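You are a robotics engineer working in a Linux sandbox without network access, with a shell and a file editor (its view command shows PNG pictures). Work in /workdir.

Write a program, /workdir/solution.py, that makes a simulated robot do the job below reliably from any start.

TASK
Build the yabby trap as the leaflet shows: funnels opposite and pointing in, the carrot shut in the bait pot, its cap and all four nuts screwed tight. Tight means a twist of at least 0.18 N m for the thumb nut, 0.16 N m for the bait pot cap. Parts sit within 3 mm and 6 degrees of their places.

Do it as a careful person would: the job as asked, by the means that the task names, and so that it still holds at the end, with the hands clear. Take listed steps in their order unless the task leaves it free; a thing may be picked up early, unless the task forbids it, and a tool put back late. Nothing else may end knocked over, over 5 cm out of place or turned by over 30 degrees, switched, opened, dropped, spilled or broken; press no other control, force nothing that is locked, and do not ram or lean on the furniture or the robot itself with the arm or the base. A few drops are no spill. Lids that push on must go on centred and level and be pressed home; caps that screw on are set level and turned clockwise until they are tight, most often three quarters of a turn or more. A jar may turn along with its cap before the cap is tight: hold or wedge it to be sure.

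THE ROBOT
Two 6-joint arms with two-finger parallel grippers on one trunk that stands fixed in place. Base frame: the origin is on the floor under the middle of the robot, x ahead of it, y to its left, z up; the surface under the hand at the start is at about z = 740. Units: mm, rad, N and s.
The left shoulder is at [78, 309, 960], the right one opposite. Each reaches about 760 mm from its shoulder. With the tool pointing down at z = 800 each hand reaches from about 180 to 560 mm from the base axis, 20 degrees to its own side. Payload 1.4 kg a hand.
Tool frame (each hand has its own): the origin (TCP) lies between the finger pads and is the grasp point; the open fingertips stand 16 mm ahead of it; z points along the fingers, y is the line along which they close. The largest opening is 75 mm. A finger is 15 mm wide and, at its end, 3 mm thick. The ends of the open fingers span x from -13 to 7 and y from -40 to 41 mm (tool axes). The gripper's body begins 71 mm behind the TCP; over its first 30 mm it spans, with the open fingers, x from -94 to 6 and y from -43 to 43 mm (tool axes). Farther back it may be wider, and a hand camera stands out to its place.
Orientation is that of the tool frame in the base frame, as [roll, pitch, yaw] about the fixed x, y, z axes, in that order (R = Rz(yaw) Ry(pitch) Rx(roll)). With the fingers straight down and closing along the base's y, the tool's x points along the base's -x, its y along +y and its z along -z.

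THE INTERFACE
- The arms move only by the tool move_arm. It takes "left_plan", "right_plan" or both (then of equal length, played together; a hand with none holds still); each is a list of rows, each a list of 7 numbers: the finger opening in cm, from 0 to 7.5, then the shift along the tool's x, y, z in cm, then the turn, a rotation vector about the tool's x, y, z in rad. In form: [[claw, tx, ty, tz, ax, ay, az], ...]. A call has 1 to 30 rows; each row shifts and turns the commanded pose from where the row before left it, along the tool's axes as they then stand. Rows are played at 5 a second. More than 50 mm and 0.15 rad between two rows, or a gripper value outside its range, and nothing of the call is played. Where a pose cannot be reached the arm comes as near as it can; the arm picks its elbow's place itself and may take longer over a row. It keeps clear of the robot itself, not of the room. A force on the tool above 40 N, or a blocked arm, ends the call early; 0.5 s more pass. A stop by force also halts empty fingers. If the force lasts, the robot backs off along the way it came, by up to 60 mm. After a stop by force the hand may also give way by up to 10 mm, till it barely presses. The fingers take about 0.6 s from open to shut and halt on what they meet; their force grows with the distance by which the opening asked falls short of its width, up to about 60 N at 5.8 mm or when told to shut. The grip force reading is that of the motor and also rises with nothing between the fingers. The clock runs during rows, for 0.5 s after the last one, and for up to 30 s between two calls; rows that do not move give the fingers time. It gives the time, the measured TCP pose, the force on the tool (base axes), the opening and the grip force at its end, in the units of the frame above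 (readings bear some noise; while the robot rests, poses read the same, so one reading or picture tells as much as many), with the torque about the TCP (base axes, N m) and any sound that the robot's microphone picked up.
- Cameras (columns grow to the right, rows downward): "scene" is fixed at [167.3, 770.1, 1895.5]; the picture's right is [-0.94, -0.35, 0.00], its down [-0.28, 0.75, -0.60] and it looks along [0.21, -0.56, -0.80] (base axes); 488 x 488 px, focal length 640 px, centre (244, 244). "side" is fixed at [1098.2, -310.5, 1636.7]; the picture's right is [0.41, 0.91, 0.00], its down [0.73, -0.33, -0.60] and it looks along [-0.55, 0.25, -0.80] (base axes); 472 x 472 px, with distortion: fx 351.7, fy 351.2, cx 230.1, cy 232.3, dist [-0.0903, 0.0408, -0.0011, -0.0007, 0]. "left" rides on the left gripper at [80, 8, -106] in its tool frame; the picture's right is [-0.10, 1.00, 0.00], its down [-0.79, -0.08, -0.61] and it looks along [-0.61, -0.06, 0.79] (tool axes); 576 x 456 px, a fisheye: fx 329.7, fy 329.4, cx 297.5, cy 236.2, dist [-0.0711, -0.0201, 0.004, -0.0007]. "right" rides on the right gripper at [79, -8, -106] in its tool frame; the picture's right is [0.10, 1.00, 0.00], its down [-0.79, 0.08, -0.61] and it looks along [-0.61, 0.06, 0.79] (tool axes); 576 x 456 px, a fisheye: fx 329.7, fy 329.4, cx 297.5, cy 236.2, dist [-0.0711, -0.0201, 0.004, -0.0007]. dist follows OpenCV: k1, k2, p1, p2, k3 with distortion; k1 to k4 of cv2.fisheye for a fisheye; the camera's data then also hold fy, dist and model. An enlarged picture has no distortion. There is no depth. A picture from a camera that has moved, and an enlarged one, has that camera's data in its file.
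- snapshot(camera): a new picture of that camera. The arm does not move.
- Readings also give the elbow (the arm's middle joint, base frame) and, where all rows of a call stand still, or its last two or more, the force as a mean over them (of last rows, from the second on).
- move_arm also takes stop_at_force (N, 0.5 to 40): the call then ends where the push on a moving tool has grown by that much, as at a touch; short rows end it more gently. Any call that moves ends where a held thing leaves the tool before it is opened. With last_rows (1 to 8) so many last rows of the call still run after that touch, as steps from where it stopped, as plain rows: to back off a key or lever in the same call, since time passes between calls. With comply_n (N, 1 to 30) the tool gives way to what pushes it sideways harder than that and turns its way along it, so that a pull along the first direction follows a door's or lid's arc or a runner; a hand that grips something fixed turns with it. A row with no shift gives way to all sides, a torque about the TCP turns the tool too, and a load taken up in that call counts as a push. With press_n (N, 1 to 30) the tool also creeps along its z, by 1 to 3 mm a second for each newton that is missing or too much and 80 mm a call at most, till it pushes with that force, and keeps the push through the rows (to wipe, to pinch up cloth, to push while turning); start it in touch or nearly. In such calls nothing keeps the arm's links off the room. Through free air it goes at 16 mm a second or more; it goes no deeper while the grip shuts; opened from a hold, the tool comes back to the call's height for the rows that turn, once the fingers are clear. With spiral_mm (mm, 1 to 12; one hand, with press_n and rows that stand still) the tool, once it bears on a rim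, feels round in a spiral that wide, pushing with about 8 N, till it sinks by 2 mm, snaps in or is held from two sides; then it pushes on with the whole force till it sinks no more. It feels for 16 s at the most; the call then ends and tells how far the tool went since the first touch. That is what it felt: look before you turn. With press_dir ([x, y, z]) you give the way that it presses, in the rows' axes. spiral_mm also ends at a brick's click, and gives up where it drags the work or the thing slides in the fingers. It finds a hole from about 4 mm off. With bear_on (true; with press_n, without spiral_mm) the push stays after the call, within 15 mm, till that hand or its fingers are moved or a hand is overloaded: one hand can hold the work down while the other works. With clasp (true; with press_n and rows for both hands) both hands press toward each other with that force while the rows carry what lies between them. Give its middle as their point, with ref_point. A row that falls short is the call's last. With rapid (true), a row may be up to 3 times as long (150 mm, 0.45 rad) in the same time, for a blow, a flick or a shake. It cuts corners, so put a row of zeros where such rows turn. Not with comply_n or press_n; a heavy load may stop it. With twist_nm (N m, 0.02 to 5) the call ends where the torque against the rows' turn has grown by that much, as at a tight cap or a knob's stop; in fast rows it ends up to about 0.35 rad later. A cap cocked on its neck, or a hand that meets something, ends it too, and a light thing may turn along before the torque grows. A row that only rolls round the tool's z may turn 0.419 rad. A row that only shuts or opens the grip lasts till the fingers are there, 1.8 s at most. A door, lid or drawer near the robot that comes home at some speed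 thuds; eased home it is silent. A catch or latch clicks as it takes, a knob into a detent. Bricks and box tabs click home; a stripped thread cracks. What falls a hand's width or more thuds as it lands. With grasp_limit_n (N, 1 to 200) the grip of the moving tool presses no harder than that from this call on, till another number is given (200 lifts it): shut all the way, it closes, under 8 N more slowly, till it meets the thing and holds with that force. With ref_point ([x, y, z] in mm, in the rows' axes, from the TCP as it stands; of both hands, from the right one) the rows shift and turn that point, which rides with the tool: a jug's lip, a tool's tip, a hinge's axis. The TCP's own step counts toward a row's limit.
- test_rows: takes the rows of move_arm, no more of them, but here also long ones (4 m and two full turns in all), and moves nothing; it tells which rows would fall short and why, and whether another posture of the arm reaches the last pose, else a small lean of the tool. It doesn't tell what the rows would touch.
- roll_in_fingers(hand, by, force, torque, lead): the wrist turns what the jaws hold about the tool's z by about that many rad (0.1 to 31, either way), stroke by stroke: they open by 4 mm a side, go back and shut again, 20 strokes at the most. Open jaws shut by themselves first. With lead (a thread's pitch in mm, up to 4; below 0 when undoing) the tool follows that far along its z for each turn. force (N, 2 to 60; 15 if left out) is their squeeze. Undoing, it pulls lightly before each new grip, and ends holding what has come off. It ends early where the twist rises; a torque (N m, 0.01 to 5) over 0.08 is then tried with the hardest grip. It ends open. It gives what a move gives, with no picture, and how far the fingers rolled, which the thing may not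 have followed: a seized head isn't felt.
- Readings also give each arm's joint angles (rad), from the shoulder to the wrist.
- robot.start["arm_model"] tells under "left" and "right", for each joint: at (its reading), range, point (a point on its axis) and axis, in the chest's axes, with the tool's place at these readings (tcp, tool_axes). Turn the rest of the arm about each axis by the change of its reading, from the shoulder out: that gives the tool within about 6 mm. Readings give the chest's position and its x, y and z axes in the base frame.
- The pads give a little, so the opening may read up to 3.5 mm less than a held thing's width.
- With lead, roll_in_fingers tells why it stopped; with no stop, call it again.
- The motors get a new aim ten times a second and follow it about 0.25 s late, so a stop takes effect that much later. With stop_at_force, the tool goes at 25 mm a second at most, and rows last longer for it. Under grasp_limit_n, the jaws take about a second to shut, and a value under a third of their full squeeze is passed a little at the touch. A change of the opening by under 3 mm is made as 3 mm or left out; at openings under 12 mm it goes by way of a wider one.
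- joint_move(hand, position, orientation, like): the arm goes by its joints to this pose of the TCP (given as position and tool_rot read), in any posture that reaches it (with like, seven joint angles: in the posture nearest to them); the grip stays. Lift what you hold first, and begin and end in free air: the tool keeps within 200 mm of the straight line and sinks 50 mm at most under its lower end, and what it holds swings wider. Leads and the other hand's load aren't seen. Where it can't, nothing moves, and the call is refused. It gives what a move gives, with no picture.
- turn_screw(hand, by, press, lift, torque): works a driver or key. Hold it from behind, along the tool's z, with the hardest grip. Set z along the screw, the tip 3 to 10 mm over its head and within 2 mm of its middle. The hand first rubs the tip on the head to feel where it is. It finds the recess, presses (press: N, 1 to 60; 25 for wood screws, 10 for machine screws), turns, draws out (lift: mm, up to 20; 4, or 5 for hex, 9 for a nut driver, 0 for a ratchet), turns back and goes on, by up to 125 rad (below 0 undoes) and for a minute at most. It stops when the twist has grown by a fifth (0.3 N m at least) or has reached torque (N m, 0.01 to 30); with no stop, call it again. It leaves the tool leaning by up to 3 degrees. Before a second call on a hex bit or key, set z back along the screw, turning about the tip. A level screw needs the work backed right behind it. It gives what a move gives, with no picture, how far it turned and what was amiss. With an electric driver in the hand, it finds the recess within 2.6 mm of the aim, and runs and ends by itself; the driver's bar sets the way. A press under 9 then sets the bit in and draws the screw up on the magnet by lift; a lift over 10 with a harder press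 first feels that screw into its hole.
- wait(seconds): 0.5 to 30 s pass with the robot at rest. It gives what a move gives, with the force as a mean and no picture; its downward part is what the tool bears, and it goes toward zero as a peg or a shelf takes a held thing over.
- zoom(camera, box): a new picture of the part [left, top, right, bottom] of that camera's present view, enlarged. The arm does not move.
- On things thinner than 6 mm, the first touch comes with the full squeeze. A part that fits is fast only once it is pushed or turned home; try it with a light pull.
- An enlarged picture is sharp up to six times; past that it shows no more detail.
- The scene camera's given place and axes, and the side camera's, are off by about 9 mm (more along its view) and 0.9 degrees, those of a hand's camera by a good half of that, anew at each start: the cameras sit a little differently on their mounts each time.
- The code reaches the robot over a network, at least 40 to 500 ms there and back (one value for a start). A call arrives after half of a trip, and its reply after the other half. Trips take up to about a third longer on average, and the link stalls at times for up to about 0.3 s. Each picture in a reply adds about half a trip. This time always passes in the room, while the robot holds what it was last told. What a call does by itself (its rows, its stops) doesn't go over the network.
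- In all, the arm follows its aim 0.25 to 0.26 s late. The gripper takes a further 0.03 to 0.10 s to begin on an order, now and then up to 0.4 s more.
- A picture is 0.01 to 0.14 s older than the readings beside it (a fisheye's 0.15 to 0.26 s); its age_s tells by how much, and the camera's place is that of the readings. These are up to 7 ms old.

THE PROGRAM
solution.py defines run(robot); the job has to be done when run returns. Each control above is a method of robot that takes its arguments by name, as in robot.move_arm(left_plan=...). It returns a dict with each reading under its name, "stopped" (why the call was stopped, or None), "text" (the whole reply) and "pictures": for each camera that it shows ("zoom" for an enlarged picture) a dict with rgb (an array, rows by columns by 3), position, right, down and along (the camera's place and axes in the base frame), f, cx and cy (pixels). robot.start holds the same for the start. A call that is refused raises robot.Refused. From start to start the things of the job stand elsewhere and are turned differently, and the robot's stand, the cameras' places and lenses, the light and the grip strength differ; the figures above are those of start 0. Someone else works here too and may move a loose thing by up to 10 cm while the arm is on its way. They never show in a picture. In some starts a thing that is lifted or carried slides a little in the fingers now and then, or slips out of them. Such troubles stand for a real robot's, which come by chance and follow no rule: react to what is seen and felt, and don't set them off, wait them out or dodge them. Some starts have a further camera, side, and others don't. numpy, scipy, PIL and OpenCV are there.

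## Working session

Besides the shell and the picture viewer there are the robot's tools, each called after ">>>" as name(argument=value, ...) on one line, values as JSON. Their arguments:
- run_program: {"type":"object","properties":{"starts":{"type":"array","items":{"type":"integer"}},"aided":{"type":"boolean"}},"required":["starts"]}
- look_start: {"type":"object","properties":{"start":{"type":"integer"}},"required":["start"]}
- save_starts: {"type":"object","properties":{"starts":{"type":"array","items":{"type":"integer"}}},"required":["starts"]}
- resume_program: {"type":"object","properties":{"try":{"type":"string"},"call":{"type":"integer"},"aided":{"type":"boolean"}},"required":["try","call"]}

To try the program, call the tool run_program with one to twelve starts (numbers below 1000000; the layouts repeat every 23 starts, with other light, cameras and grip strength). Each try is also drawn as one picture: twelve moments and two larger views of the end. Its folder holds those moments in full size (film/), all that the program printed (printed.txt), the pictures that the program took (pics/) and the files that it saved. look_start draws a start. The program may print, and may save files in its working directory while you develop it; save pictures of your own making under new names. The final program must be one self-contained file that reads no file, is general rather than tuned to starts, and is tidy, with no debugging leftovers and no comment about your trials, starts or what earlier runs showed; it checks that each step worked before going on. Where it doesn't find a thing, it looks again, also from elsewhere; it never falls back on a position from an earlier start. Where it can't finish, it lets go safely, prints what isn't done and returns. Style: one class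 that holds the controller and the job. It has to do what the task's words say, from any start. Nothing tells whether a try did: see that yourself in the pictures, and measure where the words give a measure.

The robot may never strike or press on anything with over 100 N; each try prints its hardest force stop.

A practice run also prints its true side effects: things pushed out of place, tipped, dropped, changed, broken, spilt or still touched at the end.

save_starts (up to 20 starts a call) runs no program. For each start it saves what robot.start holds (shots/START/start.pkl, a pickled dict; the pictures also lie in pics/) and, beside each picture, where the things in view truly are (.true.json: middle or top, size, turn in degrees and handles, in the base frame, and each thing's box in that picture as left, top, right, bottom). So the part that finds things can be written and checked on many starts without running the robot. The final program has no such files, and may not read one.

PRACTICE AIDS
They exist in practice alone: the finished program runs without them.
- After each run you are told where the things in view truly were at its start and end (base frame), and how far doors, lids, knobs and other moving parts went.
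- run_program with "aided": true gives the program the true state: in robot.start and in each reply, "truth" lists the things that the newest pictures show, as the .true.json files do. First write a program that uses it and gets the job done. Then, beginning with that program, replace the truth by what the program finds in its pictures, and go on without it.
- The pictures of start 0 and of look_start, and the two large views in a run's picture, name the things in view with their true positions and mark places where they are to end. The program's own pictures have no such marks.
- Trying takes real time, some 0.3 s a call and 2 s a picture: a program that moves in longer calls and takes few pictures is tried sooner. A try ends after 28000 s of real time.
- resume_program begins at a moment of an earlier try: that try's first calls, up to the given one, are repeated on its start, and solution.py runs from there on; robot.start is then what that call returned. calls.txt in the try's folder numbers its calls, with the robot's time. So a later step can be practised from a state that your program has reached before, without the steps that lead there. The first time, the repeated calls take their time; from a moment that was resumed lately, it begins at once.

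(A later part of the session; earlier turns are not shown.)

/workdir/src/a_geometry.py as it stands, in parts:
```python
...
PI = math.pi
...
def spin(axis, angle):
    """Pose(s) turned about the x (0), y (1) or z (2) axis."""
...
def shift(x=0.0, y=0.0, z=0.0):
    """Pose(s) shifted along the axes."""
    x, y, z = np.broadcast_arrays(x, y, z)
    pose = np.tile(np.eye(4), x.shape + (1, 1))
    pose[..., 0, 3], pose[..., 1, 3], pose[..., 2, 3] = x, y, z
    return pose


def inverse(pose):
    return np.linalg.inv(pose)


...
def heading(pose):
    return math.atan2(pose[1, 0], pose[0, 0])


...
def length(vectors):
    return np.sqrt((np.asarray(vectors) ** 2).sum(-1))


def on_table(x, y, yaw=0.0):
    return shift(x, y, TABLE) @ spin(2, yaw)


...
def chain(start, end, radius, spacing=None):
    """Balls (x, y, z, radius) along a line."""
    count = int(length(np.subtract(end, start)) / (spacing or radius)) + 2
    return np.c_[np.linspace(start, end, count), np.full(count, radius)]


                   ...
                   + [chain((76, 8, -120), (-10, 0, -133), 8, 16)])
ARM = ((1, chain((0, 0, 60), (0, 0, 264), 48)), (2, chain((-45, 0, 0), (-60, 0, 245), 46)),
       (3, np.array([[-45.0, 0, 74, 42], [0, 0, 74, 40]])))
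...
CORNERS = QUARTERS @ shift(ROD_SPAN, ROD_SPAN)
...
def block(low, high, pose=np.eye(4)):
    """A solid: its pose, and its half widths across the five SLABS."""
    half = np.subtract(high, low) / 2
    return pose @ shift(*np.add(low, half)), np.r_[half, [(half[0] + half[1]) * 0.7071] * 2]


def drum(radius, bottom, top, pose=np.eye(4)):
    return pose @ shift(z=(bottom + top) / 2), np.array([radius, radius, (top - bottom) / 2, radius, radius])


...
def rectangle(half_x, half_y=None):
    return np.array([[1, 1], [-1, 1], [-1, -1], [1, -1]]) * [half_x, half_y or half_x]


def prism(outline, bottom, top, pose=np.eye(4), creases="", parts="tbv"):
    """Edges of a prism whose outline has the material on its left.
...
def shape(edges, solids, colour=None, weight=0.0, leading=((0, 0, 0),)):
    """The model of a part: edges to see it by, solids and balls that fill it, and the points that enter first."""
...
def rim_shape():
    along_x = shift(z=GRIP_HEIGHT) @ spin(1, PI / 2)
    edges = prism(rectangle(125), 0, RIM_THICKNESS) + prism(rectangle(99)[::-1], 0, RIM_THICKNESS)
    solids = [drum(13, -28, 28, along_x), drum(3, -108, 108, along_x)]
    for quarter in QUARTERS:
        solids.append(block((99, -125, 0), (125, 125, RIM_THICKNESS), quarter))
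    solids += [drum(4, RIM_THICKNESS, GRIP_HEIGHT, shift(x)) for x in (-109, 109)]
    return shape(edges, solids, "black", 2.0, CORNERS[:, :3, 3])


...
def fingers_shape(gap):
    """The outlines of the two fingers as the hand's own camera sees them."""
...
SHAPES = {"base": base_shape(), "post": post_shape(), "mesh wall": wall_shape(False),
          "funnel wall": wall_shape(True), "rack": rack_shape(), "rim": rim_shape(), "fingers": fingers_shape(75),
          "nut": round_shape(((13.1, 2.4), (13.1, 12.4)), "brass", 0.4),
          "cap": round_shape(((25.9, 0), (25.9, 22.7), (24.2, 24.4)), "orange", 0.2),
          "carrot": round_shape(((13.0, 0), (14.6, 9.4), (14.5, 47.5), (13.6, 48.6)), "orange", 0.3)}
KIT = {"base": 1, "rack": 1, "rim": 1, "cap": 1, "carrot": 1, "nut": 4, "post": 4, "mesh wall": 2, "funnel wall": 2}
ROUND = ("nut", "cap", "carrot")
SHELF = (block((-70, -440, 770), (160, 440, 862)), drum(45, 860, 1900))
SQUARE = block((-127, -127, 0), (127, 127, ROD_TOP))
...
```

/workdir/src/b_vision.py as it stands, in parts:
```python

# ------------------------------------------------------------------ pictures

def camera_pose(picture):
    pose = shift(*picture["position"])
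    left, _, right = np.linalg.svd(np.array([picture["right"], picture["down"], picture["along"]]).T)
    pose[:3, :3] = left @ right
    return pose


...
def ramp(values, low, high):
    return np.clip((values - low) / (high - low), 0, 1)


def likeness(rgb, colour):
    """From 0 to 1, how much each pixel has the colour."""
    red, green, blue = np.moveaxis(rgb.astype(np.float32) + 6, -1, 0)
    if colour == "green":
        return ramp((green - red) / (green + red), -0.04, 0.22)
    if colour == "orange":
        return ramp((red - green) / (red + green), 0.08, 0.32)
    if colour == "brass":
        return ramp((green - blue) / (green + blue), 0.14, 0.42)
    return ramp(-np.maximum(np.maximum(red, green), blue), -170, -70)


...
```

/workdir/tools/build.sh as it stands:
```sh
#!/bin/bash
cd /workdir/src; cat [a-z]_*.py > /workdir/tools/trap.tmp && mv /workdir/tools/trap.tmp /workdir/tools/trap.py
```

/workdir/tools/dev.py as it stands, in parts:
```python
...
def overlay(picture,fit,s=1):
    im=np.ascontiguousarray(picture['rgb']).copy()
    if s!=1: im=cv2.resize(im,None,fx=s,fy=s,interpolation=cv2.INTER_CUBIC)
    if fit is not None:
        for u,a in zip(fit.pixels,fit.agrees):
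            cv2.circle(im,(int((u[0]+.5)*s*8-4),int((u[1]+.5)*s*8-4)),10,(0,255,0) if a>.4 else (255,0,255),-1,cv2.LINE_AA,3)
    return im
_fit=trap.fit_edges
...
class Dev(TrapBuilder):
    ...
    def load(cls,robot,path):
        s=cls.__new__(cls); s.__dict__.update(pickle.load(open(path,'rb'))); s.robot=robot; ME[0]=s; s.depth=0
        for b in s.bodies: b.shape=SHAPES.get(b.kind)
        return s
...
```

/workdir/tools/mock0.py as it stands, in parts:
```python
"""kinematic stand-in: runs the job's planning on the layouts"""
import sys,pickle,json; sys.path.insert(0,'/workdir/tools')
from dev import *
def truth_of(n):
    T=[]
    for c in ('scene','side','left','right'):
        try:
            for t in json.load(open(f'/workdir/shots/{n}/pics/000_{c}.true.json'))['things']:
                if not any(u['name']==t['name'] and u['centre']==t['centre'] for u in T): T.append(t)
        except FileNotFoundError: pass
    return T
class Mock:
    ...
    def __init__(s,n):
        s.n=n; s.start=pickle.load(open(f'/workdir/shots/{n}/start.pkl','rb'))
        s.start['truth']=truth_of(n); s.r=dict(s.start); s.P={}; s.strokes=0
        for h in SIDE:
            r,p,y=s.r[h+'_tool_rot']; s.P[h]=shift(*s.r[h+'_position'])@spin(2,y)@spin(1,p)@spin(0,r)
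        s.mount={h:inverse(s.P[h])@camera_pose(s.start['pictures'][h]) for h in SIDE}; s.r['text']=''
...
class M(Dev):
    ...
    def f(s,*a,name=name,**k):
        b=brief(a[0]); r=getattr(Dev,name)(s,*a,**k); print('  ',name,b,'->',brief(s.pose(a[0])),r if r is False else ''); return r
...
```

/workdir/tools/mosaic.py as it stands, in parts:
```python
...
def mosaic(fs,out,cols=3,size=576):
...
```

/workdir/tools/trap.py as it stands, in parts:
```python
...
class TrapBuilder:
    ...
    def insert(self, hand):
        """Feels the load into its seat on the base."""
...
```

View /workdir/v/z.png

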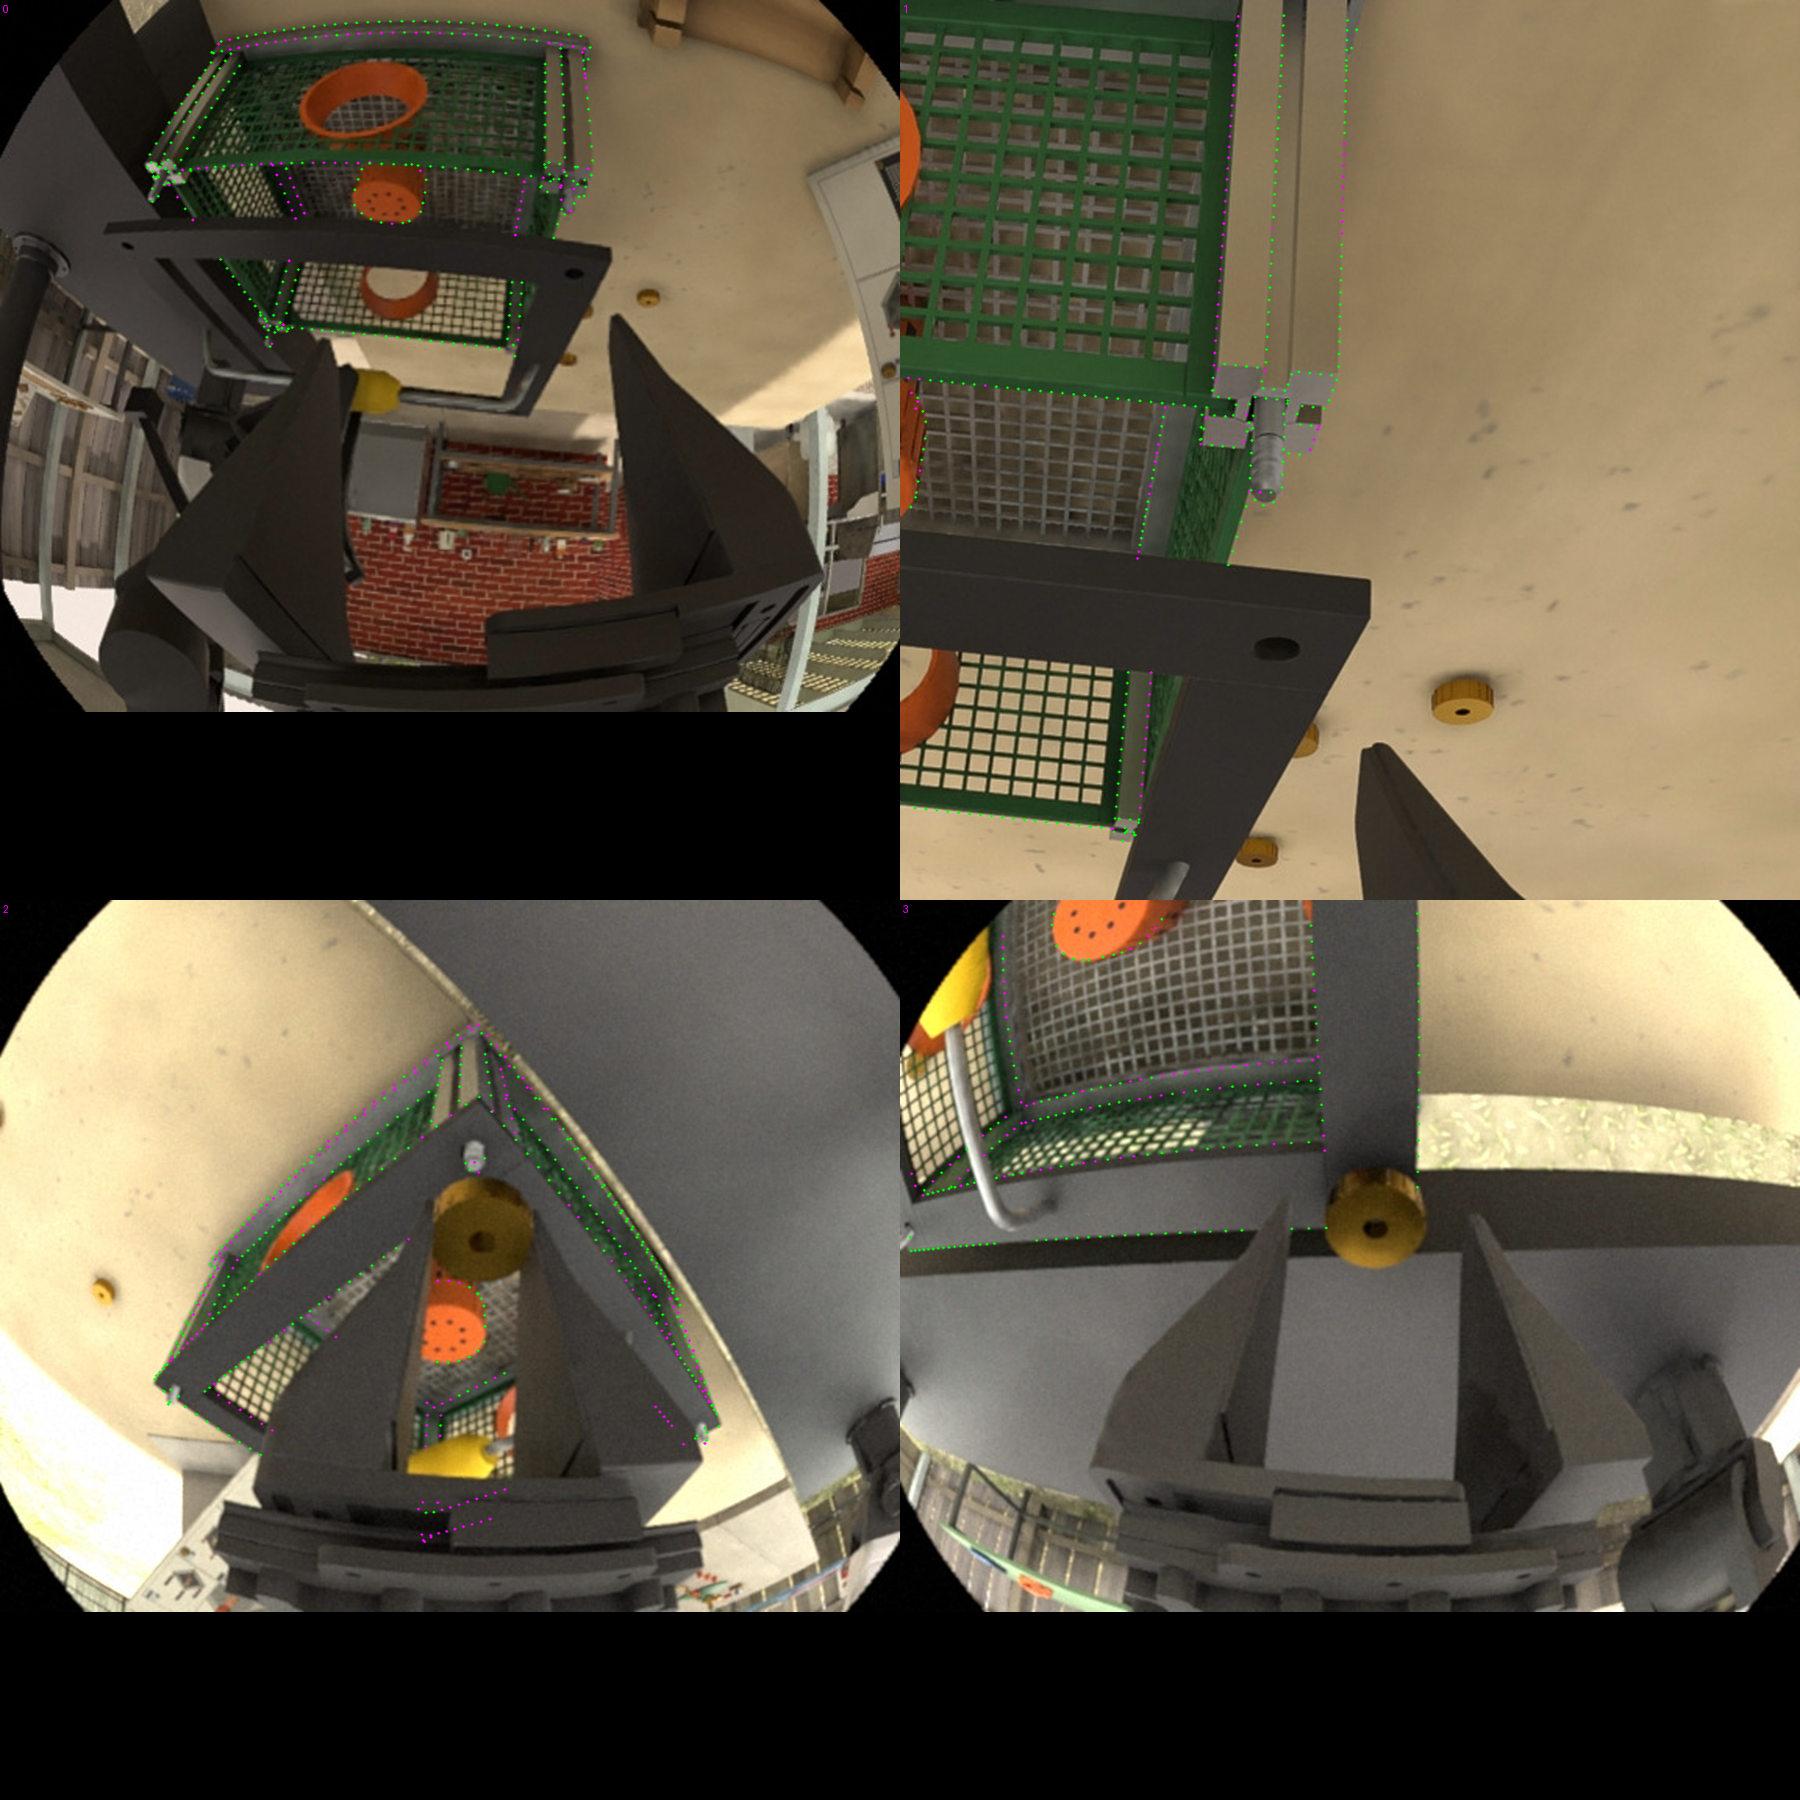

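```bash
cd /workdir; L=runs/031_start235/log.txt; grep -n "SETBACK\|STOPPED\|> mount" $L | cut -c1-150 | head -40; for k in "base is not where" "wall is not where"; do n=$(grep -n "$k" $L | head -1 | cut -d: -f1); sed -n $((n-8)),$((n+1))p $L | cut -c1-200; done; sed -n 996,1016p runs/031_start230/log.txt | cut -c1-200
```

```text
362: 119  155    < take SETBACK the base is not where it was
363: 119  155   < haul SETBACK the base is not where it was
364: 119  155  < place_base SETBACK the base is not where it was
422: 137  173  > mount carrot
480: 158  203  > mount cap
544: 192  282    STOPPED move_arm stopped in row 27 (right hand): the torque grew by the amount asked; the commanded pose is now the measured one
560: 199  289  > mount post
633: 230  335  > mount post
699: 259  372  > mount post
766: 289  419  > mount post
834: 321  470  > mount mesh wall
929: 358  514  > mount mesh wall
1030: 395  566  > mount funnel wall
1130: 433  616  > mount funnel wall
1151: 437  623    < take SETBACK the funnel wall is not where it was
1152: 437  623   < fetch SETBACK the funnel wall is not where it was
1153: 437  623  < mount SETBACK the funnel wall is not where it was
1156: 437  623  > mount funnel wall
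1266: 485  685  > mount rim
1502: 586  802   < insert SETBACK the rim did not go in
1503: 586  802  < mount SETBACK the rim did not go in
1507: 588  803  > mount rim
1741: 682  910   < insert SETBACK the rim did not go in
1742: 682  910  < mount SETBACK the rim did not go in
1746: 684  912  > mount rim
1887: 745  980  < mount SETBACK the rim is not seen in its seat
2134: 830 1076   < search SETBACK the rim is nowhere to be seen
2135: 830 1076  < recover SETBACK the rim is nowhere to be seen
2367: 909 1166   < search SETBACK the rim is nowhere to be seen
2368: 909 1166  < recover SETBACK the rim is nowhere to be seen
2600: 989 1254   < search SETBACK the rim is nowhere to be seen
2601: 989 1254  < recover SETBACK the rim is nowhere to be seen
 117  152     fit 206 side post match 0.66 n 10 surprise 0.7 stout -0.2 move [ 0.  -0.  -0.1  1.1 -0.6 -0.1]
 117  152     > search
 117  152    > plan_haul base@302,19 A(170, 4, 4) A(170,)
 117  152    < plan_haul [A(21, 4, 4) []] 
 117  152    > take base@302,19 choice(right tilt 30 at [-0.9 -3.5 44.3] goal P(310 0 740 y0 t0) cost 0.65)
 117  152     > go right P(289 -12 836 y-113 t30) P(295 2 810 y-113 t30) P(301 16 784 y-113 t30) P(301 16 784 y-113 t30)
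 119  155     fit 207 right base match 0.91 n 285 surprise 6.0 stout -0.9 move [ 0.   0.1  0.2 -0.2  2.4 -0.4] LOW
 119  155     > lose base@302,19 is not where it was
 119  155     < lose the base is not where it was 
 119  155    < take SETBACK the base is not where it was
 435  616     fit 606 side nut match 0.99 n 13 surprise 0.8 stout -0.8 move [ 0. -0.  0.  0. -0. -0.]
 435  616     fit 607 scene nut match 0.97 n 13 surprise 1.6 stout -0.9 move [ 0.  -0.   0.1  0.9 -0.8 -0.1]
 435  616     fit 608 side nut match 0.99 n 13 surprise 1.0 stout -1.0 move [ 0.  0.  0.  0.  0. -0.]
 435  616     > search
 435  616    > take funnel wall@483,408 choice(left tilt 37 at [-74.6   0.  103.8] goal P(315 114 756 y178 t0) cost -0.29)
 435  616     > go left P(373 400 900 y179 t37) P(391 402 876 y179 t37) P(409 403 852 y179 t37) P(409 403 897 y179 t37)
 437  623     fit 609 left funnel wall match 0.59 n 120 surprise 7.0 stout -0.1 move [-5.9  0.   0.1  0.3 -2.2  0. ] LOW
 437  623     > lose funnel wall@483,408 is not where it was
 437  623     < lose the funnel wall is not where it was 
 437  623    < take SETBACK the funnel wall is not where it was
 396  653     fit 516 side nut match 0.95 n 13 surprise 1.2 stout -0.8 move [-0.  -0.  -0.  -0.5  0.2  0.6]
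 396  653     > search
 396  653    > take funnel wall@534,306 choice(left tilt 37 at [-74.6   0.  103.8] goal P(309 85 756 y179 t0) cost -0.39)
 396  653     > go left P(425 291 900 y-177 t37) P(443 293 876 y-177 t37) P(461 296 852 y-177 t37) P(461 296 897 y-177 t37)
 398  660     fit 517 left funnel wall match 0.77 n 100 surprise 6.7 stout -0.9 move [-5.6  0.  -0.1  0.  -0.2 -0.7] LOW
 398  660     > lose funnel wall@534,306 is not where it was
 398  660     < lose the funnel wall is not where it was 
 398  660    < take SETBACK the funnel wall is not where it was
 398  660   < fetch SETBACK the funnel wall is not where it was
 398  660  < mount SETBACK the funnel wall is not where it was
 398  660  > recover
 398  660   > search
 398  660  > mount funnel wall
 398  660   > fetch funnel wall
 398  660    > recheck
 400  660     fit 518 scene base match 0.85 n 34 surprise 1.2 stout -0.2 move [-0.1  0.  -0.1 -0.3  0.5  0.4]
 400  660     fit 519 side base match 0.76 n 57 surprise 1.3 stout -0.1 move [-0.  -0.  -0.  -0.7  0.9  0.3]
 400  660     fit 520 scene rim match 0.99 n 108 surprise 0.8 stout 0.1 move [ 0.   0.  -0.1  0.8  0.5  0.5]
 400  660     fit 521 side rim match 0.96 n 55 surprise 1.5 stout 0.3 move [ 0.   0.  -0.1  1.1 -0.1  1.2]
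 400  660     fit 522 scene nut match 0.97 n 13 surprise 1.0 stout -0.6 move [-0.   0.  -0.   0.5  0.2 -0.1]
 400  660     fit 523 side nut match 0.99 n 13 surprise 0.7 stout -0.6 move [ 0.   0.   0.   0.2 -0.3 -0.1]
```

```bash
cd /workdir; L=runs/031_start235/log.txt; sed -n 1266,1400p $L | grep -v "fit.*\(scene\|side\)" | cut -c1-190; sed -n 1746,1890p $L | grep -v " fit " | cut -c1-190
```

```text
 485  685  > mount rim
 485  685   > fetch rim
 485  685    > recheck
 487  685     > search
 487  685    > take rim@635,-257 choice(right tilt 22 at [ 0.6  3.1 44.5] goal P(311 2 862 y178 t0) cost 1.10)
 487  685     > go right P(614 -243 840 y78 t22) P(624 -250 812 y78 t22) P(633 -257 784 y78 t22) P(633 -257 814 y78 t22)
 489  692     fit 681 right rim match 0.84 n 176 surprise 1.9 stout 1.0 move [ 0.1  0.  -0.1 -0.7  1.4 -0.7]
 492  695     fit 682 right rim match 0.82 n 174 surprise 2.0 stout 1.3 move [-0.1 -0.   0.   0.9 -0.1  0.5]
 493  696     grip 0 r tcp [ 632.8 -256.   785.6] lag [ 1  1 -2 -1 -1  4] F [-10.7, -1.3, 0.1] T [-0.03, -0.18, 0.06] gap 25.2 50.4
 494  698   < fetch rim@634,-258 
 494  698   > insert right
 494  698    > go right P(309 -1 952 y175 t22) P(309 -1 927 y175 t22) P(309 -1 907 y175 t22)
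 495  704    > view left [rim@311,2 base@310,2] [310.8   2.  882. ] [200 450] [P(309 -1 927 y175 t22) P(309 -1 907 y175 t22)]
 496  708    < view True 
 496  708    > aim_at right P(311 2 894 y178 t0) [left]
 497  708     fit 683 left base match 0.66 n 25 surprise 1.2 stout 0.1 move [ 0.   0.1 -0.1 -1.2  0.2 -0.6]
 497  708     fit 684 left rim match 0.60 n 187 surprise 1.1 stout 0.4 move [ 0.3  0.3 -0.2 -0.4 -0.6  0.2]
 498  708     fit 685 left base none
 498  708     fit 686 left rim match 0.56 n 225 surprise 2.6 stout 2.3 move [ 0.  -0.   0.1 -0.1  0.   0. ]
 499  708     fit 687 left base match 0.83 n 19 surprise 2.4 stout -0.6 move [-0.1 -0.1  0.   0.2 -0.2  0.8]
 499  708     fit 688 left rim match 0.92 n 225 surprise 2.8 stout 1.8 move [ 0.   0.1  0.2 -0.   0.1  0. ]
 500  708     fit 689 left base match 0.74 n 46 surprise 1.2 stout -0.7 move [-0.   0.  -0.   0.  -0.2  0. ]
 500  708     fit 690 left rim match 0.81 n 192 surprise 1.4 stout 0.9 move [0.  0.  0.  0.  0.  0.1]
 501  708     fit 691 left base match 0.79 n 110 surprise 1.1 stout 0.2 move [ 0.  -0.  -0.   0.1 -0.1 -0. ]
 501  708     fit 692 left rim match 0.48 n 135 surprise 0.7 stout 0.3 move [ 0. -0. -0.  0. -0.  0.]
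 501  708    < aim_at True 
 502  710    > aim_at right P(310 2 882 y178 t0) [left right]
 503  710     fit 693 left base match 0.61 n 41 surprise 0.5 stout -0.0 move [ 0.   0.   0.  -0.3  0.1 -0.1]
 503  710     fit 694 left rim match 0.59 n 169 surprise 0.7 stout 0.4 move [-0.2  0.1  0.  -0.1 -0.1  0.4]
 504  710     fit 695 left base none
 504  710     fit 696 left rim match 0.56 n 198 surprise 4.4 stout -1.3 move [ 0.3 -0.2 -0.   0.3  0.1  0.4]
 505  710     fit 697 left base match 0.90 n 37 surprise 1.0 stout -0.6 move [-0.  -0.   0.   0.1  0.1  0.1]
 505  710     fit 698 left rim match 0.95 n 202 surprise 2.0 stout 1.6 move [-0.   0.   0.  -0.1 -0.2  0.1]
 506  710     fit 699 left base match 0.63 n 51 surprise 1.3 stout -0.8 move [-0.   0.  -0.  -0.  -0.3 -0. ]
 506  710     fit 700 left rim match 0.82 n 180 surprise 1.3 stout 0.7 move [-0.   0.   0.   0.   0.1  0. ]
 507  710     fit 701 left base match 0.75 n 121 surprise 1.1 stout 0.5 move [ 0.  -0.  -0.   0.1 -0.   0. ]
 507  710     fit 702 left rim match 0.59 n 130 surprise 1.8 stout 0.9 move [-0.   0.   0.   0.2 -0.1  0. ]
 508  710     fit 703 right base match 0.43 n 64 surprise 1.9 stout -0.3 move [ 0.1 -0.  -0.1  0.   1.3  0.2] LOW
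 508  710     fit 704 right base match 0.43 n 64 surprise 1.1 stout -0.4 move [-0.  -0.  -0.2  0.1  1.6 -0. ] LOW
 508  710     fit 705 right base match 0.54 n 58 surprise 1.9 stout 0.4 move [ 0.  -0.   0.1 10.7 -3.9  0.1]
 508  710     fit 706 right rim match 0.83 n 181 surprise 1.9 stout 0.9 move [-0.1 -0.1 -0.  -0.8 -0.1 -0. ]
 509  710     fit 707 right base match 0.71 n 117 surprise 3.7 stout -0.4 move [ 0.1  0.   0.  -0.1  1.2  0.4]
 509  710     fit 708 right rim match 0.88 n 270 surprise 2.1 stout 0.3 move [ 0.  -0.   0.   0.1  0.1  0.2]
 510  710     fit 709 right base none
 510  710     fit 710 right rim match 0.95 n 310 surprise 1.9 stout 0.6 move [ 0.   0.   0.  -0.   0.1  0.1]
 511  710     fit 711 right base match 0.49 n 17 surprise 1.6 stout -0.4 move [ 0.   0.  -0.1  0.1 -0.1 -0. ]
 511  710     fit 712 right rim match 0.87 n 230 surprise 2.8 stout 1.5 move [ 0.  -0.  -0.1 -0.1  0.1 -0. ]
 512  710     fit 713 right base match 0.80 n 36 surprise 1.7 stout -1.5 move [ 0.  -0.   0.  -0.   0.1  0.1]
 512  710     fit 714 right rim match 0.79 n 133 surprise 1.0 stout 0.9 move [-0. -0. -0.  0. -0.  0.]
 512  710    < aim_at True 
 513  714    pushed miss [-0.5  0.   2.6] r tcp [307.8  -1.5 927.8] lag [ -2   3  -4 -21 -11   1] F [-0.2, 1.3, -0.1] T [-0.03, 0.05, -0.02] gap 25.2 50.5
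 513  714    > wiggle right P(310 2 882 y178 t0) 0 0.00
 514  715     pushed miss [-1.3 -0.9 -4.4] r tcp [307.2  -2.4 922.7] lag [-2  2 -8 12  5  3] F [-1.3, -1.0, -1.5] T [-0.02, 0.04, 0.08] gap 25.2 51.3
 514  715    < wiggle [-1.3 -1.6 -2.5 -1.3 -1.  -4.2 -1.9 -1.  -6.5 -1.9 -1.6 -4.8] 
 514  715    > wiggle right P(310 2 882 y178 t0) 2 0.01
 515  721     pushed miss [-1.6 -0.7 -6. ] r tcp [306.9  -2.2 916.6] lag [ -7 -21 -14  10  -1   7] F [0.0, 0.9, -4.3] T [0.0, -0.03, 0.13] gap 25.2 50.3
 515  721    < wiggle [ -1.7  -1.2  -8.7  -1.7  -0.9 -10.4  -2.   -0.9 -12.5  -2.   -1.2 -10.8] 
 515  721    > aim_at right P(310 2 882 y178 t0) [left]
 516  721     fit 715 left base match 0.49 n 42 surprise 0.7 stout -0.6 move [-0.  -0.   0.  -0.1  0.1  0. ]
 516  721     fit 716 left base match 0.63 n 52 surprise 4.0 stout 1.2 move [-0.1 -0.  -0.1 -1.6 -7.2  0.6]
 516  721     fit 717 left rim match 0.45 n 171 surprise 1.1 stout 0.3 move [-0.3  0.   0.1  0.  -0.8 -1.5]
 516  721     fit 718 left rim match 0.46 n 169 surprise 0.6 stout 0.4 move [-0.3  0.   0.1  0.1 -0.9 -1.5]
 516  721     fit 719 left rim match 0.43 n 175 surprise 3.4 stout 1.8 move [-0.9  1.2  1.6  9.4 -4.2  0.4] LOW
 517  721     fit 720 left base none
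 517  721     fit 721 left rim match 0.61 n 227 surprise 4.9 stout 2.0 move [-0.  -0.2 -0.   0.9 -0.1 -1.9]
 518  721     fit 722 left base match 0.76 n 30 surprise 3.9 stout -2.9 move [-0.  -0.1  0.1  0.6  0.1  0.2]
 518  721     fit 723 left rim match 0.62 n 178 surprise 4.6 stout 1.7 move [-0.2  0.1  0.1 -0.4 -1.2  0.8]
 519  721     fit 724 left base match 0.48 n 64 surprise 2.9 stout 1.0 move [-0.  -0.  -0.1  0.1  0.9  0.3]
 519  721     fit 725 left rim match 0.45 n 167 surprise 1.6 stout 0.9 move [-0.   0.  -0.  -0.  -0.2  0.1]
 520  721     fit 726 left base match 0.50 n 135 surprise 3.1 stout 2.8 move [-0.   0.  -0.1  0.2 -0.2 -0. ]
 520  721     fit 727 left rim match 0.62 n 152 surprise 1.1 stout 0.7 move [ 0.   0.  -0.  -0.1  0.  -0.1]
 520  721    < aim_at True 
 521  724    pushed miss [-0.8 -0.6 -0.2] r tcp [305.8  -2.4 941. ] lag [ -4 -24 -17  -9 -10   6] F [0.7, 0.5, -6.2] T [0.06, -0.06, 0.08] gap 25.2 50.3
 522  725    > aim_at right P(309 -5 882 y178 t0) [left right]
 523  725     fit 728 left base match 0.58 n 50 surprise 1.5 stout 1.0 move [-0.  -0.   0.  -0.4 -0.4  0.2]
 523  725     fit 729 left rim match 0.62 n 175 surprise 0.7 stout 0.5 move [-0.1 -0.  -0.1 -0.3 -0.1 -0.3]
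 524  725     fit 730 left base none
 524  725     fit 731 left rim match 0.47 n 197 surprise 2.4 stout 1.2 move [ 0.2 -0.1 -0.1 -0.5  0.2  0. ]
 525  725     fit 732 left base match 0.24 n 29 surprise 2.7 stout -1.5 move [ 0.  -0.  -0.2 -0.4 -0.4  0. ] LOW
 525  725     fit 733 left rim match 0.91 n 208 surprise 2.1 stout 1.7 move [ 0.1  0.1  0.1  0.1  0.1 -0.1]
 526  725     fit 734 left base match 0.51 n 66 surprise 2.3 stout 1.3 move [-0.  -0.   0.1  0.2  0.6  0.3]
 526  725     fit 735 left rim match 0.78 n 178 surprise 2.2 stout 0.9 move [-0.   0.1  0.   0.   0.3  0.1]
 527  725     fit 736 left base match 0.51 n 126 surprise 2.5 stout 2.1 move [-0.  -0.  -0.1  0.  -0.   0. ]
 527  725     fit 737 left rim match 0.57 n 134 surprise 2.2 stout 0.8 move [-0.1 -0.   0.   0.2 -0.1  0.2]
 528  725     fit 738 right base match 0.33 n 65 surprise 1.7 stout -1.1 move [ 0.   0.  -0.1 -0.5  0.2  0.2] LOW
 528  725     fit 739 right base match 0.33 n 64 surprise 0.9 stout -0.7 move [ 0.   0.  -0.2 -0.3  0.8  0.1] LOW
 528  725     fit 740 right base match 0.55 n 57 surprise 2.5 stout -0.0 move [  0.   -0.    0.6  10.1 -10.4   0.1]
 528  725     fit 741 right rim match 0.88 n 184 surprise 1.9 stout 0.9 move [ 0.1  0.   0.  -0.1  0.2  0.1]
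 529  725     fit 742 right base match 0.54 n 121 surprise 3.0 stout 1.3 move [ 0.1 -0.1  0.   0.6  0.6  0.2]
 529  725     fit 743 right rim match 0.80 n 261 surprise 2.3 stout 0.5 move [ 0.1 -0.   0.   0.   0.1  0.2]
 530  725     fit 744 right base match 0.46 n 8 surprise 0.6 stout -0.5 move [ 0.  0. -0. -0. -0. -0.]
 530  725     fit 745 right rim match 0.96 n 313 surprise 2.2 stout 0.8 move [0.  0.  0.  0.  0.1 0.1]
 531  725     fit 746 right base match 0.32 n 20 surprise 0.2 stout -0.0 move [ 0.  0. -0.  0. -0. -0.] LOW
 531  725     fit 747 right rim match 0.91 n 234 surprise 2.0 stout 1.5 move [ 0.  -0.   0.   0.1 -0.  -0. ]
 532  725     fit 748 right base match 0.66 n 33 surprise 3.3 stout -2.4 move [ 0.  -0.  -0.1  0.   0.3  0.2]
 532  725     fit 749 right rim match 0.63 n 159 surprise 1.8 stout 0.7 move [-0.   0.   0.   0.2  0.   0. ]
 532  725    < aim_at True 
 533  729    pushed miss [-1.1 -0.6  2.4] r tcp [305.4  -8.8 927.6] lag [  5   6  -6 -22  -8   4] F [0.9, -0.9, 0.8] T [-0.11, 0.13, -0.02] gap 25.2 50.3
 533  729    > wiggle right P(309 -5 882 y178 t0) 0 0.00
 534  730     pushed miss [-0.4 -1.1  0.1] r tcp [306.1  -9.3 927.4] lag [ 1 16 -8  6 12  2] F [-2.4, -3.0, 0.3] T [0.22, -0.01, -0.04] gap 25.2 49.8
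 534  730    < wiggle [-0.6 -1.   0.3 -0.6 -1.3  0.2 -0.3 -1.3 -0.1 -0.3 -1.  -0.1] 
 534  730    > wiggle right P(309 -5 882 y178 t0) 2 0.01
 535  736     pushed miss [-1.  -0.9  0.2] r tcp [305.5  -9.1 927.5] lag [ -6   0 -15   7   0   1] F [-0.1, 0.1, -3.2] T [0.15, -0.02, 0.03] gap 25.2 50.9
 535  736    < wiggle [-1.5 -0.2 -0.1 -1.6 -1.4 -0.1 -0.4 -1.4  0.5 -0.4 -0.3  0.5] 
 535  736    > wiggle right P(309 -5 882 y178 t0) 3.50 0.02
 536  743     pushed miss [1.7 1.8 0.2] r tcp [308.2  -6.4 927.5] lag [ -8  17 -13  21  -3 -11] F [-3.5, -0.5, -0.1] T [-0.11, -0.1, -0.1] gap 25.2 50.8
 536  743    < wiggle [ 0.2  4.3 -1.6  0.   0.4 -0.4  3.8  0.2  2.1  4.   4.1  0.9] 
 536  743    > wiggle right P(309 -5 882 y178 t0) 5 0.02
 537  749     pushed miss [ 1.3  3.3 -4.5] r tcp [307.9  -4.9 922.8] lag [-10   3 -16  32  20   1] F [-3.3, 0.5, -3.6] T [0.12, -0.06, 0.09] gap 25.2 50.3
 537  749    < wiggle [ 1.1  4.2 -5.8  1.   3.5 -5.9  1.8  3.5 -3.1  1.8  4.2 -3. ] 
 537  749    > aim_at right P(309 -5 882 y178 t0) [left]
 538  749     fit 750 left base match 0.65 n 39 surprise 1.3 stout 1.0 move [-0.  -0.  -0.1  0.  -0.2  0.2]
 538  749     fit 751 left rim match 0.58 n 171 surprise 1.1 stout 0.6 move [ 0.3 -0.3  0.1  0.1 -0.3 -1.3]
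 539  749     fit 752 left base none
 539  749     fit 753 left rim match 0.57 n 227 surprise 5.3 stout 2.1 move [-0.  -0.   0.1  2.  -0.9  1. ]
 540  749     fit 754 left base match 0.72 n 22 surprise 0.5 stout 0.3 move [-0.  -0.  -0.   0.  -0.1  0. ]
 540  749     fit 755 left rim match 0.95 n 182 surprise 2.9 stout 1.6 move [ 0.   0.1  0.1 -0.  -0.2  0.3]
 541  749     fit 756 left base match 0.63 n 53 surprise 1.7 stout 1.5 move [-0.  -0.   0.  -0.   0.2  0.1]
 541  749     fit 757 left rim match 0.81 n 172 surprise 2.0 stout 0.9 move [-0.   0.   0.  -0.  -0.2  0.2]
 542  749     fit 758 left base match 0.50 n 121 surprise 2.3 stout 1.9 move [ 0.   0.  -0.   0.1 -0.2 -0. ]
 542  749     fit 759 left rim match 0.53 n 158 surprise 2.1 stout 0.9 move [ 0.  -0.1  0.   0.1 -0.2  0.2]
 542  749    < aim_at True 
 543  752    pushed miss [-2.6 -0.8 -0.4] r tcp [305.3  -4.8 941.2] lag [ -3 -15 -28  -2  -6   6] F [-1.2, -1.5, -4.1] T [0.08, -0.05, 0.03] gap 25.2 50.5
 684  912  > mount rim
 684  912   > insert right
 684  912    > go right P(316 -12 951 y174 t31) P(316 -12 926 y174 t31) P(316 -12 906 y174 t31)
 684  912     > rest left
 685  918     < rest True 
 686  919    > view left [rim@318,-5 base@318,-6] [318.2  -6.7 882. ] [200 450] [P(316 -12 926 y174 t31) P(316 -12 906 y174 t31)]
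 687  924    < view True 
 687  924    > aim_at right P(318 -7 894 y178 t0) [left]
 692  924    < aim_at True 
 693  926    > aim_at right P(319 -6 882 y178 t0) [left right]
 703  926    < aim_at True 
 704  930    pushed miss [1.1 1.3 2.5] r tcp [317.3  -3.1 926.1] lag [  5  -3   4 -31  -9   9] F [1.2, -0.6, -0.1] T [0.03, 0.06, 0.05] gap 25.2 50.5
 704  930    > wiggle right P(319 0 882 y178 t0) 0 0.00
 705  931     pushed miss [0.7 0.6 0.1] r tcp [316.9  -3.8 925.8] lag [  0 -11   4   0   3  -3] F [3.7, 2.3, 2.2] T [-0.25, 0.2, 0.03] gap 25.2 50.5
 705  931    < wiggle [ 0.4  0.9  0.2  0.4  0.4 -0.   0.9  0.3  0.   1.   0.9  0.3] 
 705  931    > wiggle right P(319 0 882 y178 t0) 2 0.01
 706  938     pushed miss [ 0.3  0.3 -0.1] r tcp [316.5  -4.1 925.6] lag [ -5 -10   4   8  -4   1] F [1.6, 2.4, 1.2] T [-0.17, -0.04, 0.02] gap 25.2 50.2
 706  938    < wiggle [-0.3  0.7  0.5 -0.4 -0.2 -0.3  0.6 -0.3 -0.6  0.6  0.7  0.2] 
 706  938    > wiggle right P(319 0 882 y178 t0) 3.50 0.02
 707  944     pushed miss [-0.   0.6  0. ] r tcp [316.2  -3.8 925.6] lag [ -4 -10  -9  11  13   4] F [-1.1, -0.6, -1.8] T [0.2, -0.06, 0.09] gap 25.2 50.8
 707  944    < wiggle [-0.2  0.8  0.1 -0.2  0.7 -0.7 -0.1  0.7 -0.1 -0.1  0.8  0.6] 
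 707  944    > wiggle right P(319 0 882 y178 t0) 5 0.02
 708  950     pushed miss [-0.5  1.5 -0.3] r tcp [315.7  -3.  925.3] lag [ 2 12 -9  3  8 -3] F [-3.3, -3.6, -0.2] T [0.13, -0.03, 0.05] gap 25.2 51.0
 708  950    < wiggle [-1.1  2.  -0.1 -1.1  1.  -0.8 -0.2  1.  -0.6 -0.1  1.9  0.1] 
 708  950    > aim_at right P(319 0 882 y178 t0) [left]
 713  950    < aim_at True 
 714  952    pushed miss [-0.3  0.  -3.4] r tcp [315.4  -2.7 934.1] lag [  2 -33 -16 -13 -14   6] F [0.6, -1.0, -5.0] T [0.03, -0.03, -0.01] gap 25.2 50.9
 715  953    > aim_at right P(317 1 882 y178 t0) [left right]
 725  953    < aim_at True 
 726  957    pushed miss [-0.5  1.2  2.3] r tcp [307.3  -1.4 925.8] lag [  2 -17  -5 -25 -12   6] F [3.5, 1.8, -0.8] T [-0.06, 0.05, 0.05] gap 25.2 51.5
 726  957    > wiggle right P(310 2 882 y178 t0) 0 0.00
 727  958     pushed miss [-1.4 -1.4 -2.2] r tcp [306.5  -4.  923.3] lag [ -5   2 -10   9  -1  -5] F [-1.2, 0.3, -0.8] T [0.0, 0.02, -0.02] gap 25.2 51.3
 727  958    < wiggle [-1.6 -1.6 -1.  -1.6 -1.8 -1.8 -1.4 -1.8 -3.5 -1.4 -1.6 -2.7] 
 727  958    > wiggle right P(310 2 882 y178 t0) 2 0.01
 728  965     pushed miss [-0.2 -1.4 -8. ] r tcp [307.7  -4.  915.3] lag [ -8 -23  -9  22 -13   5] F [3.9, 4.2, -3.3] T [-0.04, 0.06, 0.11] gap 25.2 50.7
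 728  965    < wiggle [ -0.8  -1.6  -8.   -0.8  -2.5  -9.2   0.1  -2.6 -12.6   0.1  -1.6 -11.4] 
 728  965    > aim_at right P(310 2 882 y178 t0) [left]
 733  965    < aim_at True 
 734  966    grip 0 r tcp [307.8  -3.8 915.6] lag [ -8 -24  -7  19 -12   5] F [1.1, 2.1, -4.0] T [0.04, -0.01, 0.11] gap 25.6 17.4
 734  966    > lower right P(310 2 862 y178 t0)
 735  968     pushed miss [0.3 0.2 0.2] r tcp [309.   -3.4 906.3] lag [ -4   4   2 -14 -10  -1] F [0.6, 2.1, 2.6] T [-0.29, -0.05, -0.05] gap 25.6 17.5
 735  968    > wiggle right P(310 2 862 y178 t0) 0 0 2.00
 736  969     pushed miss [ 0.  -0.3 -0.6] r tcp [308.7  -3.9 905.5] lag [ 0  0  8 16 22  2] F [1.7, 0.8, 1.7] T [-0.12, 0.08, 0.05] gap 25.6 17.0
 736  969    < wiggle [ 0.  -0.4 -0.3  0.  -0.5 -0.3  0.1 -0.5 -0.8  0.1 -0.4 -0.8] 
 736  969   < insert None cpu 6
 736  969   > release right
 737  970    pushed miss [-0.3  1.2  1. ] r tcp [308.4  -2.7 906.5] lag [ -2 -10 -16 -21 -17   5] F [-1.4, -2.8, -2.6] T [0.01, -0.08, 0.06] gap 25.6 17.3
 738  971    grip 48 r tcp [309.5  -0.8 908.1] lag [  0  -9 -15 -12 -10   4] F [0.3, 0.2, -1.1] T [-0.11, 0.02, 0.04] gap 47.6 0.0
 739  972   > height_over_seat rim@310,1
 741  972    > view right [rim@320,11 base@320,11] [310.1   1.6 865.3] [170 350]
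 742  977    < view True 
 743  977    > view left [rim@326,11 base@326,11] [310.1   1.6 865.3] [170 350]
 744  980    < view True 
 745  980   > lose rim@326,3 is not seen in its seat
 745  980   < lose the rim is not seen in its seat 
 745  980  < mount SETBACK the rim is not seen in its seat
 745  980  > recover
 747  985   > search
 747  985    > look side
```

```bash
cd /workdir; cat > tools/ed.py <<'E'
def edit(path,*pairs):
    p='/workdir/src/'+path if '/' not in path else path; s=open(p).read()
    for a,b in zip(pairs[::2],pairs[1::2]):
        assert s.count(a)==1,(path,s.count(a),a)
        s=s.replace(a,b)
    open(p,'w').write(s)
E
python3 - <<'E'
import sys; sys.path.insert(0,'/workdir/tools')
from ed import edit
edit('a_geometry.py',
"ARM = ((1, chain((0, 0, 60), (0, 0, 264), 48))","ARM = ((1, chain((0, 0, 150), (0, 0, 264), 48))",
'''    return shape(edges, solids, "black", 2.0, CORNERS[:, :3, 3])
''','''    return shape(edges, solids, None, 2.0, CORNERS[:, :3, 3])


def leaflet_shape():
    """A board of the size A3 that leans back on its foot."""
    lean = spin(1, PI / 6)
    return shape(prism(rectangle(1, 210), 0, 297, lean),
                 [block((-1, -210, 0), (3, 210, 297), lean), block((0, -210, 0), (190, 210, 1))])
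''',
'''"rim": rim_shape(), "fingers": fingers_shape(75),
''','''"rim": rim_shape(), "leaflet": leaflet_shape(),
          "fingers": fingers_shape(75),
''',
'''KIT = {"base": 1, "rack": 1, "rim": 1, "cap": 1, "carrot": 1, "nut": 4, "post": 4, "mesh wall": 2, "funnel wall": 2}
''','''KIT = {"base": 1, "rack": 1, "leaflet": 1, "rim": 1, "cap": 1, "carrot": 1, "nut": 4, "post": 4,
       "mesh wall": 2, "funnel wall": 2}
''',
"SHELF = (block((-70, -440, 770), (160, 440, 862)), drum(45, 860, 1900))",
"""TRUNK = (block((-70, -440, 770), (160, 440, 862)), drum(45, 860, 1900),
         drum(62, 860, 990, shift(60, 300)), drum(62, 860, 990, shift(60, -300)))""",
)
edit('b_vision.py' if 'def likeness' in open('/workdir/src/b_vision.py').read() else 'a_geometry.py',
'''    if colour == "brass":
        return ramp((green - blue) / (green + blue), 0.14, 0.42)
    return ramp(-np.maximum(np.maximum(red, green), blue), -170, -70)
''','''    return ramp((green - blue) / (green + blue), 0.14, 0.42)
''','has the colour."""','is green, orange or brass."""')
E
grep -n "SHELF" src/*.py
cat > tools/t8.py <<'E'
import sys,pickle; sys.path.insert(0,'/workdir/tools')
from mock0 import *
from dev import _fit
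from mosaic import mosaic
ims=[]
for n in range(23):
    st=pickle.load(open(f'/workdir/shots/{n}/start.pkl','rb')); T=truth_of(n)
    w=[t for t in T if t['name']=='mesh wall']; f=[t for t in T if t['name']=='funnel wall']
    yaw=np.radians(w[0]['yaw']); w.sort(key=lambda t:-length(np.subtract(t['centre'],f[0]['centre'])))
    rack=on_table(*w[0]['centre'][:2],yaw)@shift(0,81); guess=rack@shift(260,-150)
    p=st['pictures']['scene']; E=inverse(camera_pose(p))@guess
    fit=_fit(p,SHAPES['leaflet'],E,np.diag(np.square([.005,.005,.15,70,70,5])),SimpleNamespace(solids=[],balls=np.zeros((0,4))))
    if fit:
        L=inverse(rack)@camera_pose(p)@fit.pose; print(n,'%.2f n%d s%.1f'%(fit.match,fit.points,fit.surprise),L[:3,3],np.degrees(heading(L)).round())
    ims.append(overlay(p,fit))
mosaic(ims,'/workdir/v/z.png',6,300)
E
sed -i 's/SHELF/TRUNK/' src/c_core.py; tools/build.sh; python3 tools/t8.py
```

```text
src/c_core.py:139:        solids = list(SHELF)
0 0.95 n69 s2.9 [ 215.8 -211.4    5.5] -13.0
1 0.82 n68 s1.6 [ 303.2 -194.4   -2.9] -8.0
2 0.92 n57 s2.7 [ 276.6 -183.2    8.2] -14.0
3 0.74 n62 s2.6 [171.4 -54.6  -3.2] 8.0
4 0.85 n59 s2.9 [ 362.8 -164.6    5. ] -0.0
5 0.73 n62 s3.0 [ 409.7 -242.5   -3. ] 3.0
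6 0.85 n69 s2.7 [ 270.5 -173.2    5.2] -7.0
7 0.43 n63 s1.2 [ 192.4 -121.1   -0.5] -1.0
8 0.87 n60 s3.8 [ 242.5 -158.4   -7. ] 4.0
9 0.81 n69 s3.2 [ 227.  -148.8    8.9] 12.0
10 0.60 n54 s1.8 [ 274.4 -136.2   -2.2] -11.0
11 0.90 n68 s3.0 [ 368.4 -260.2    3. ] 6.0
12 0.90 n70 s3.0 [ 262.4 -111.1   -2.8] -10.0
13 0.95 n59 s3.3 [ 278.  -172.9    9.2] 13.0
14 0.75 n63 s2.4 [ 331.7 -146.7   -5. ] 1.0
15 0.95 n45 s2.0 [248.7 -80.2   1.8] -3.0
16 0.87 n60 s3.2 [ 259.7 -180.    11.7] -14.0
17 0.88 n63 s2.9 [258.4 -96.    5.1] -7.0
18 0.68 n49 s1.6 [252.1 -76.7  -2.5] -4.0
19 0.77 n58 s2.5 [182.4 -91.6   4.4] -7.0
20 0.86 n74 s1.9 [ 256.3 -205.7   -0.7] 11.0
21 0.77 n71 s2.4 [ 299.6 -188.5    5.6] 13.0
22 0.71 n74 s2.0 [ 213.2 -222.6    1.8] -6.0
```

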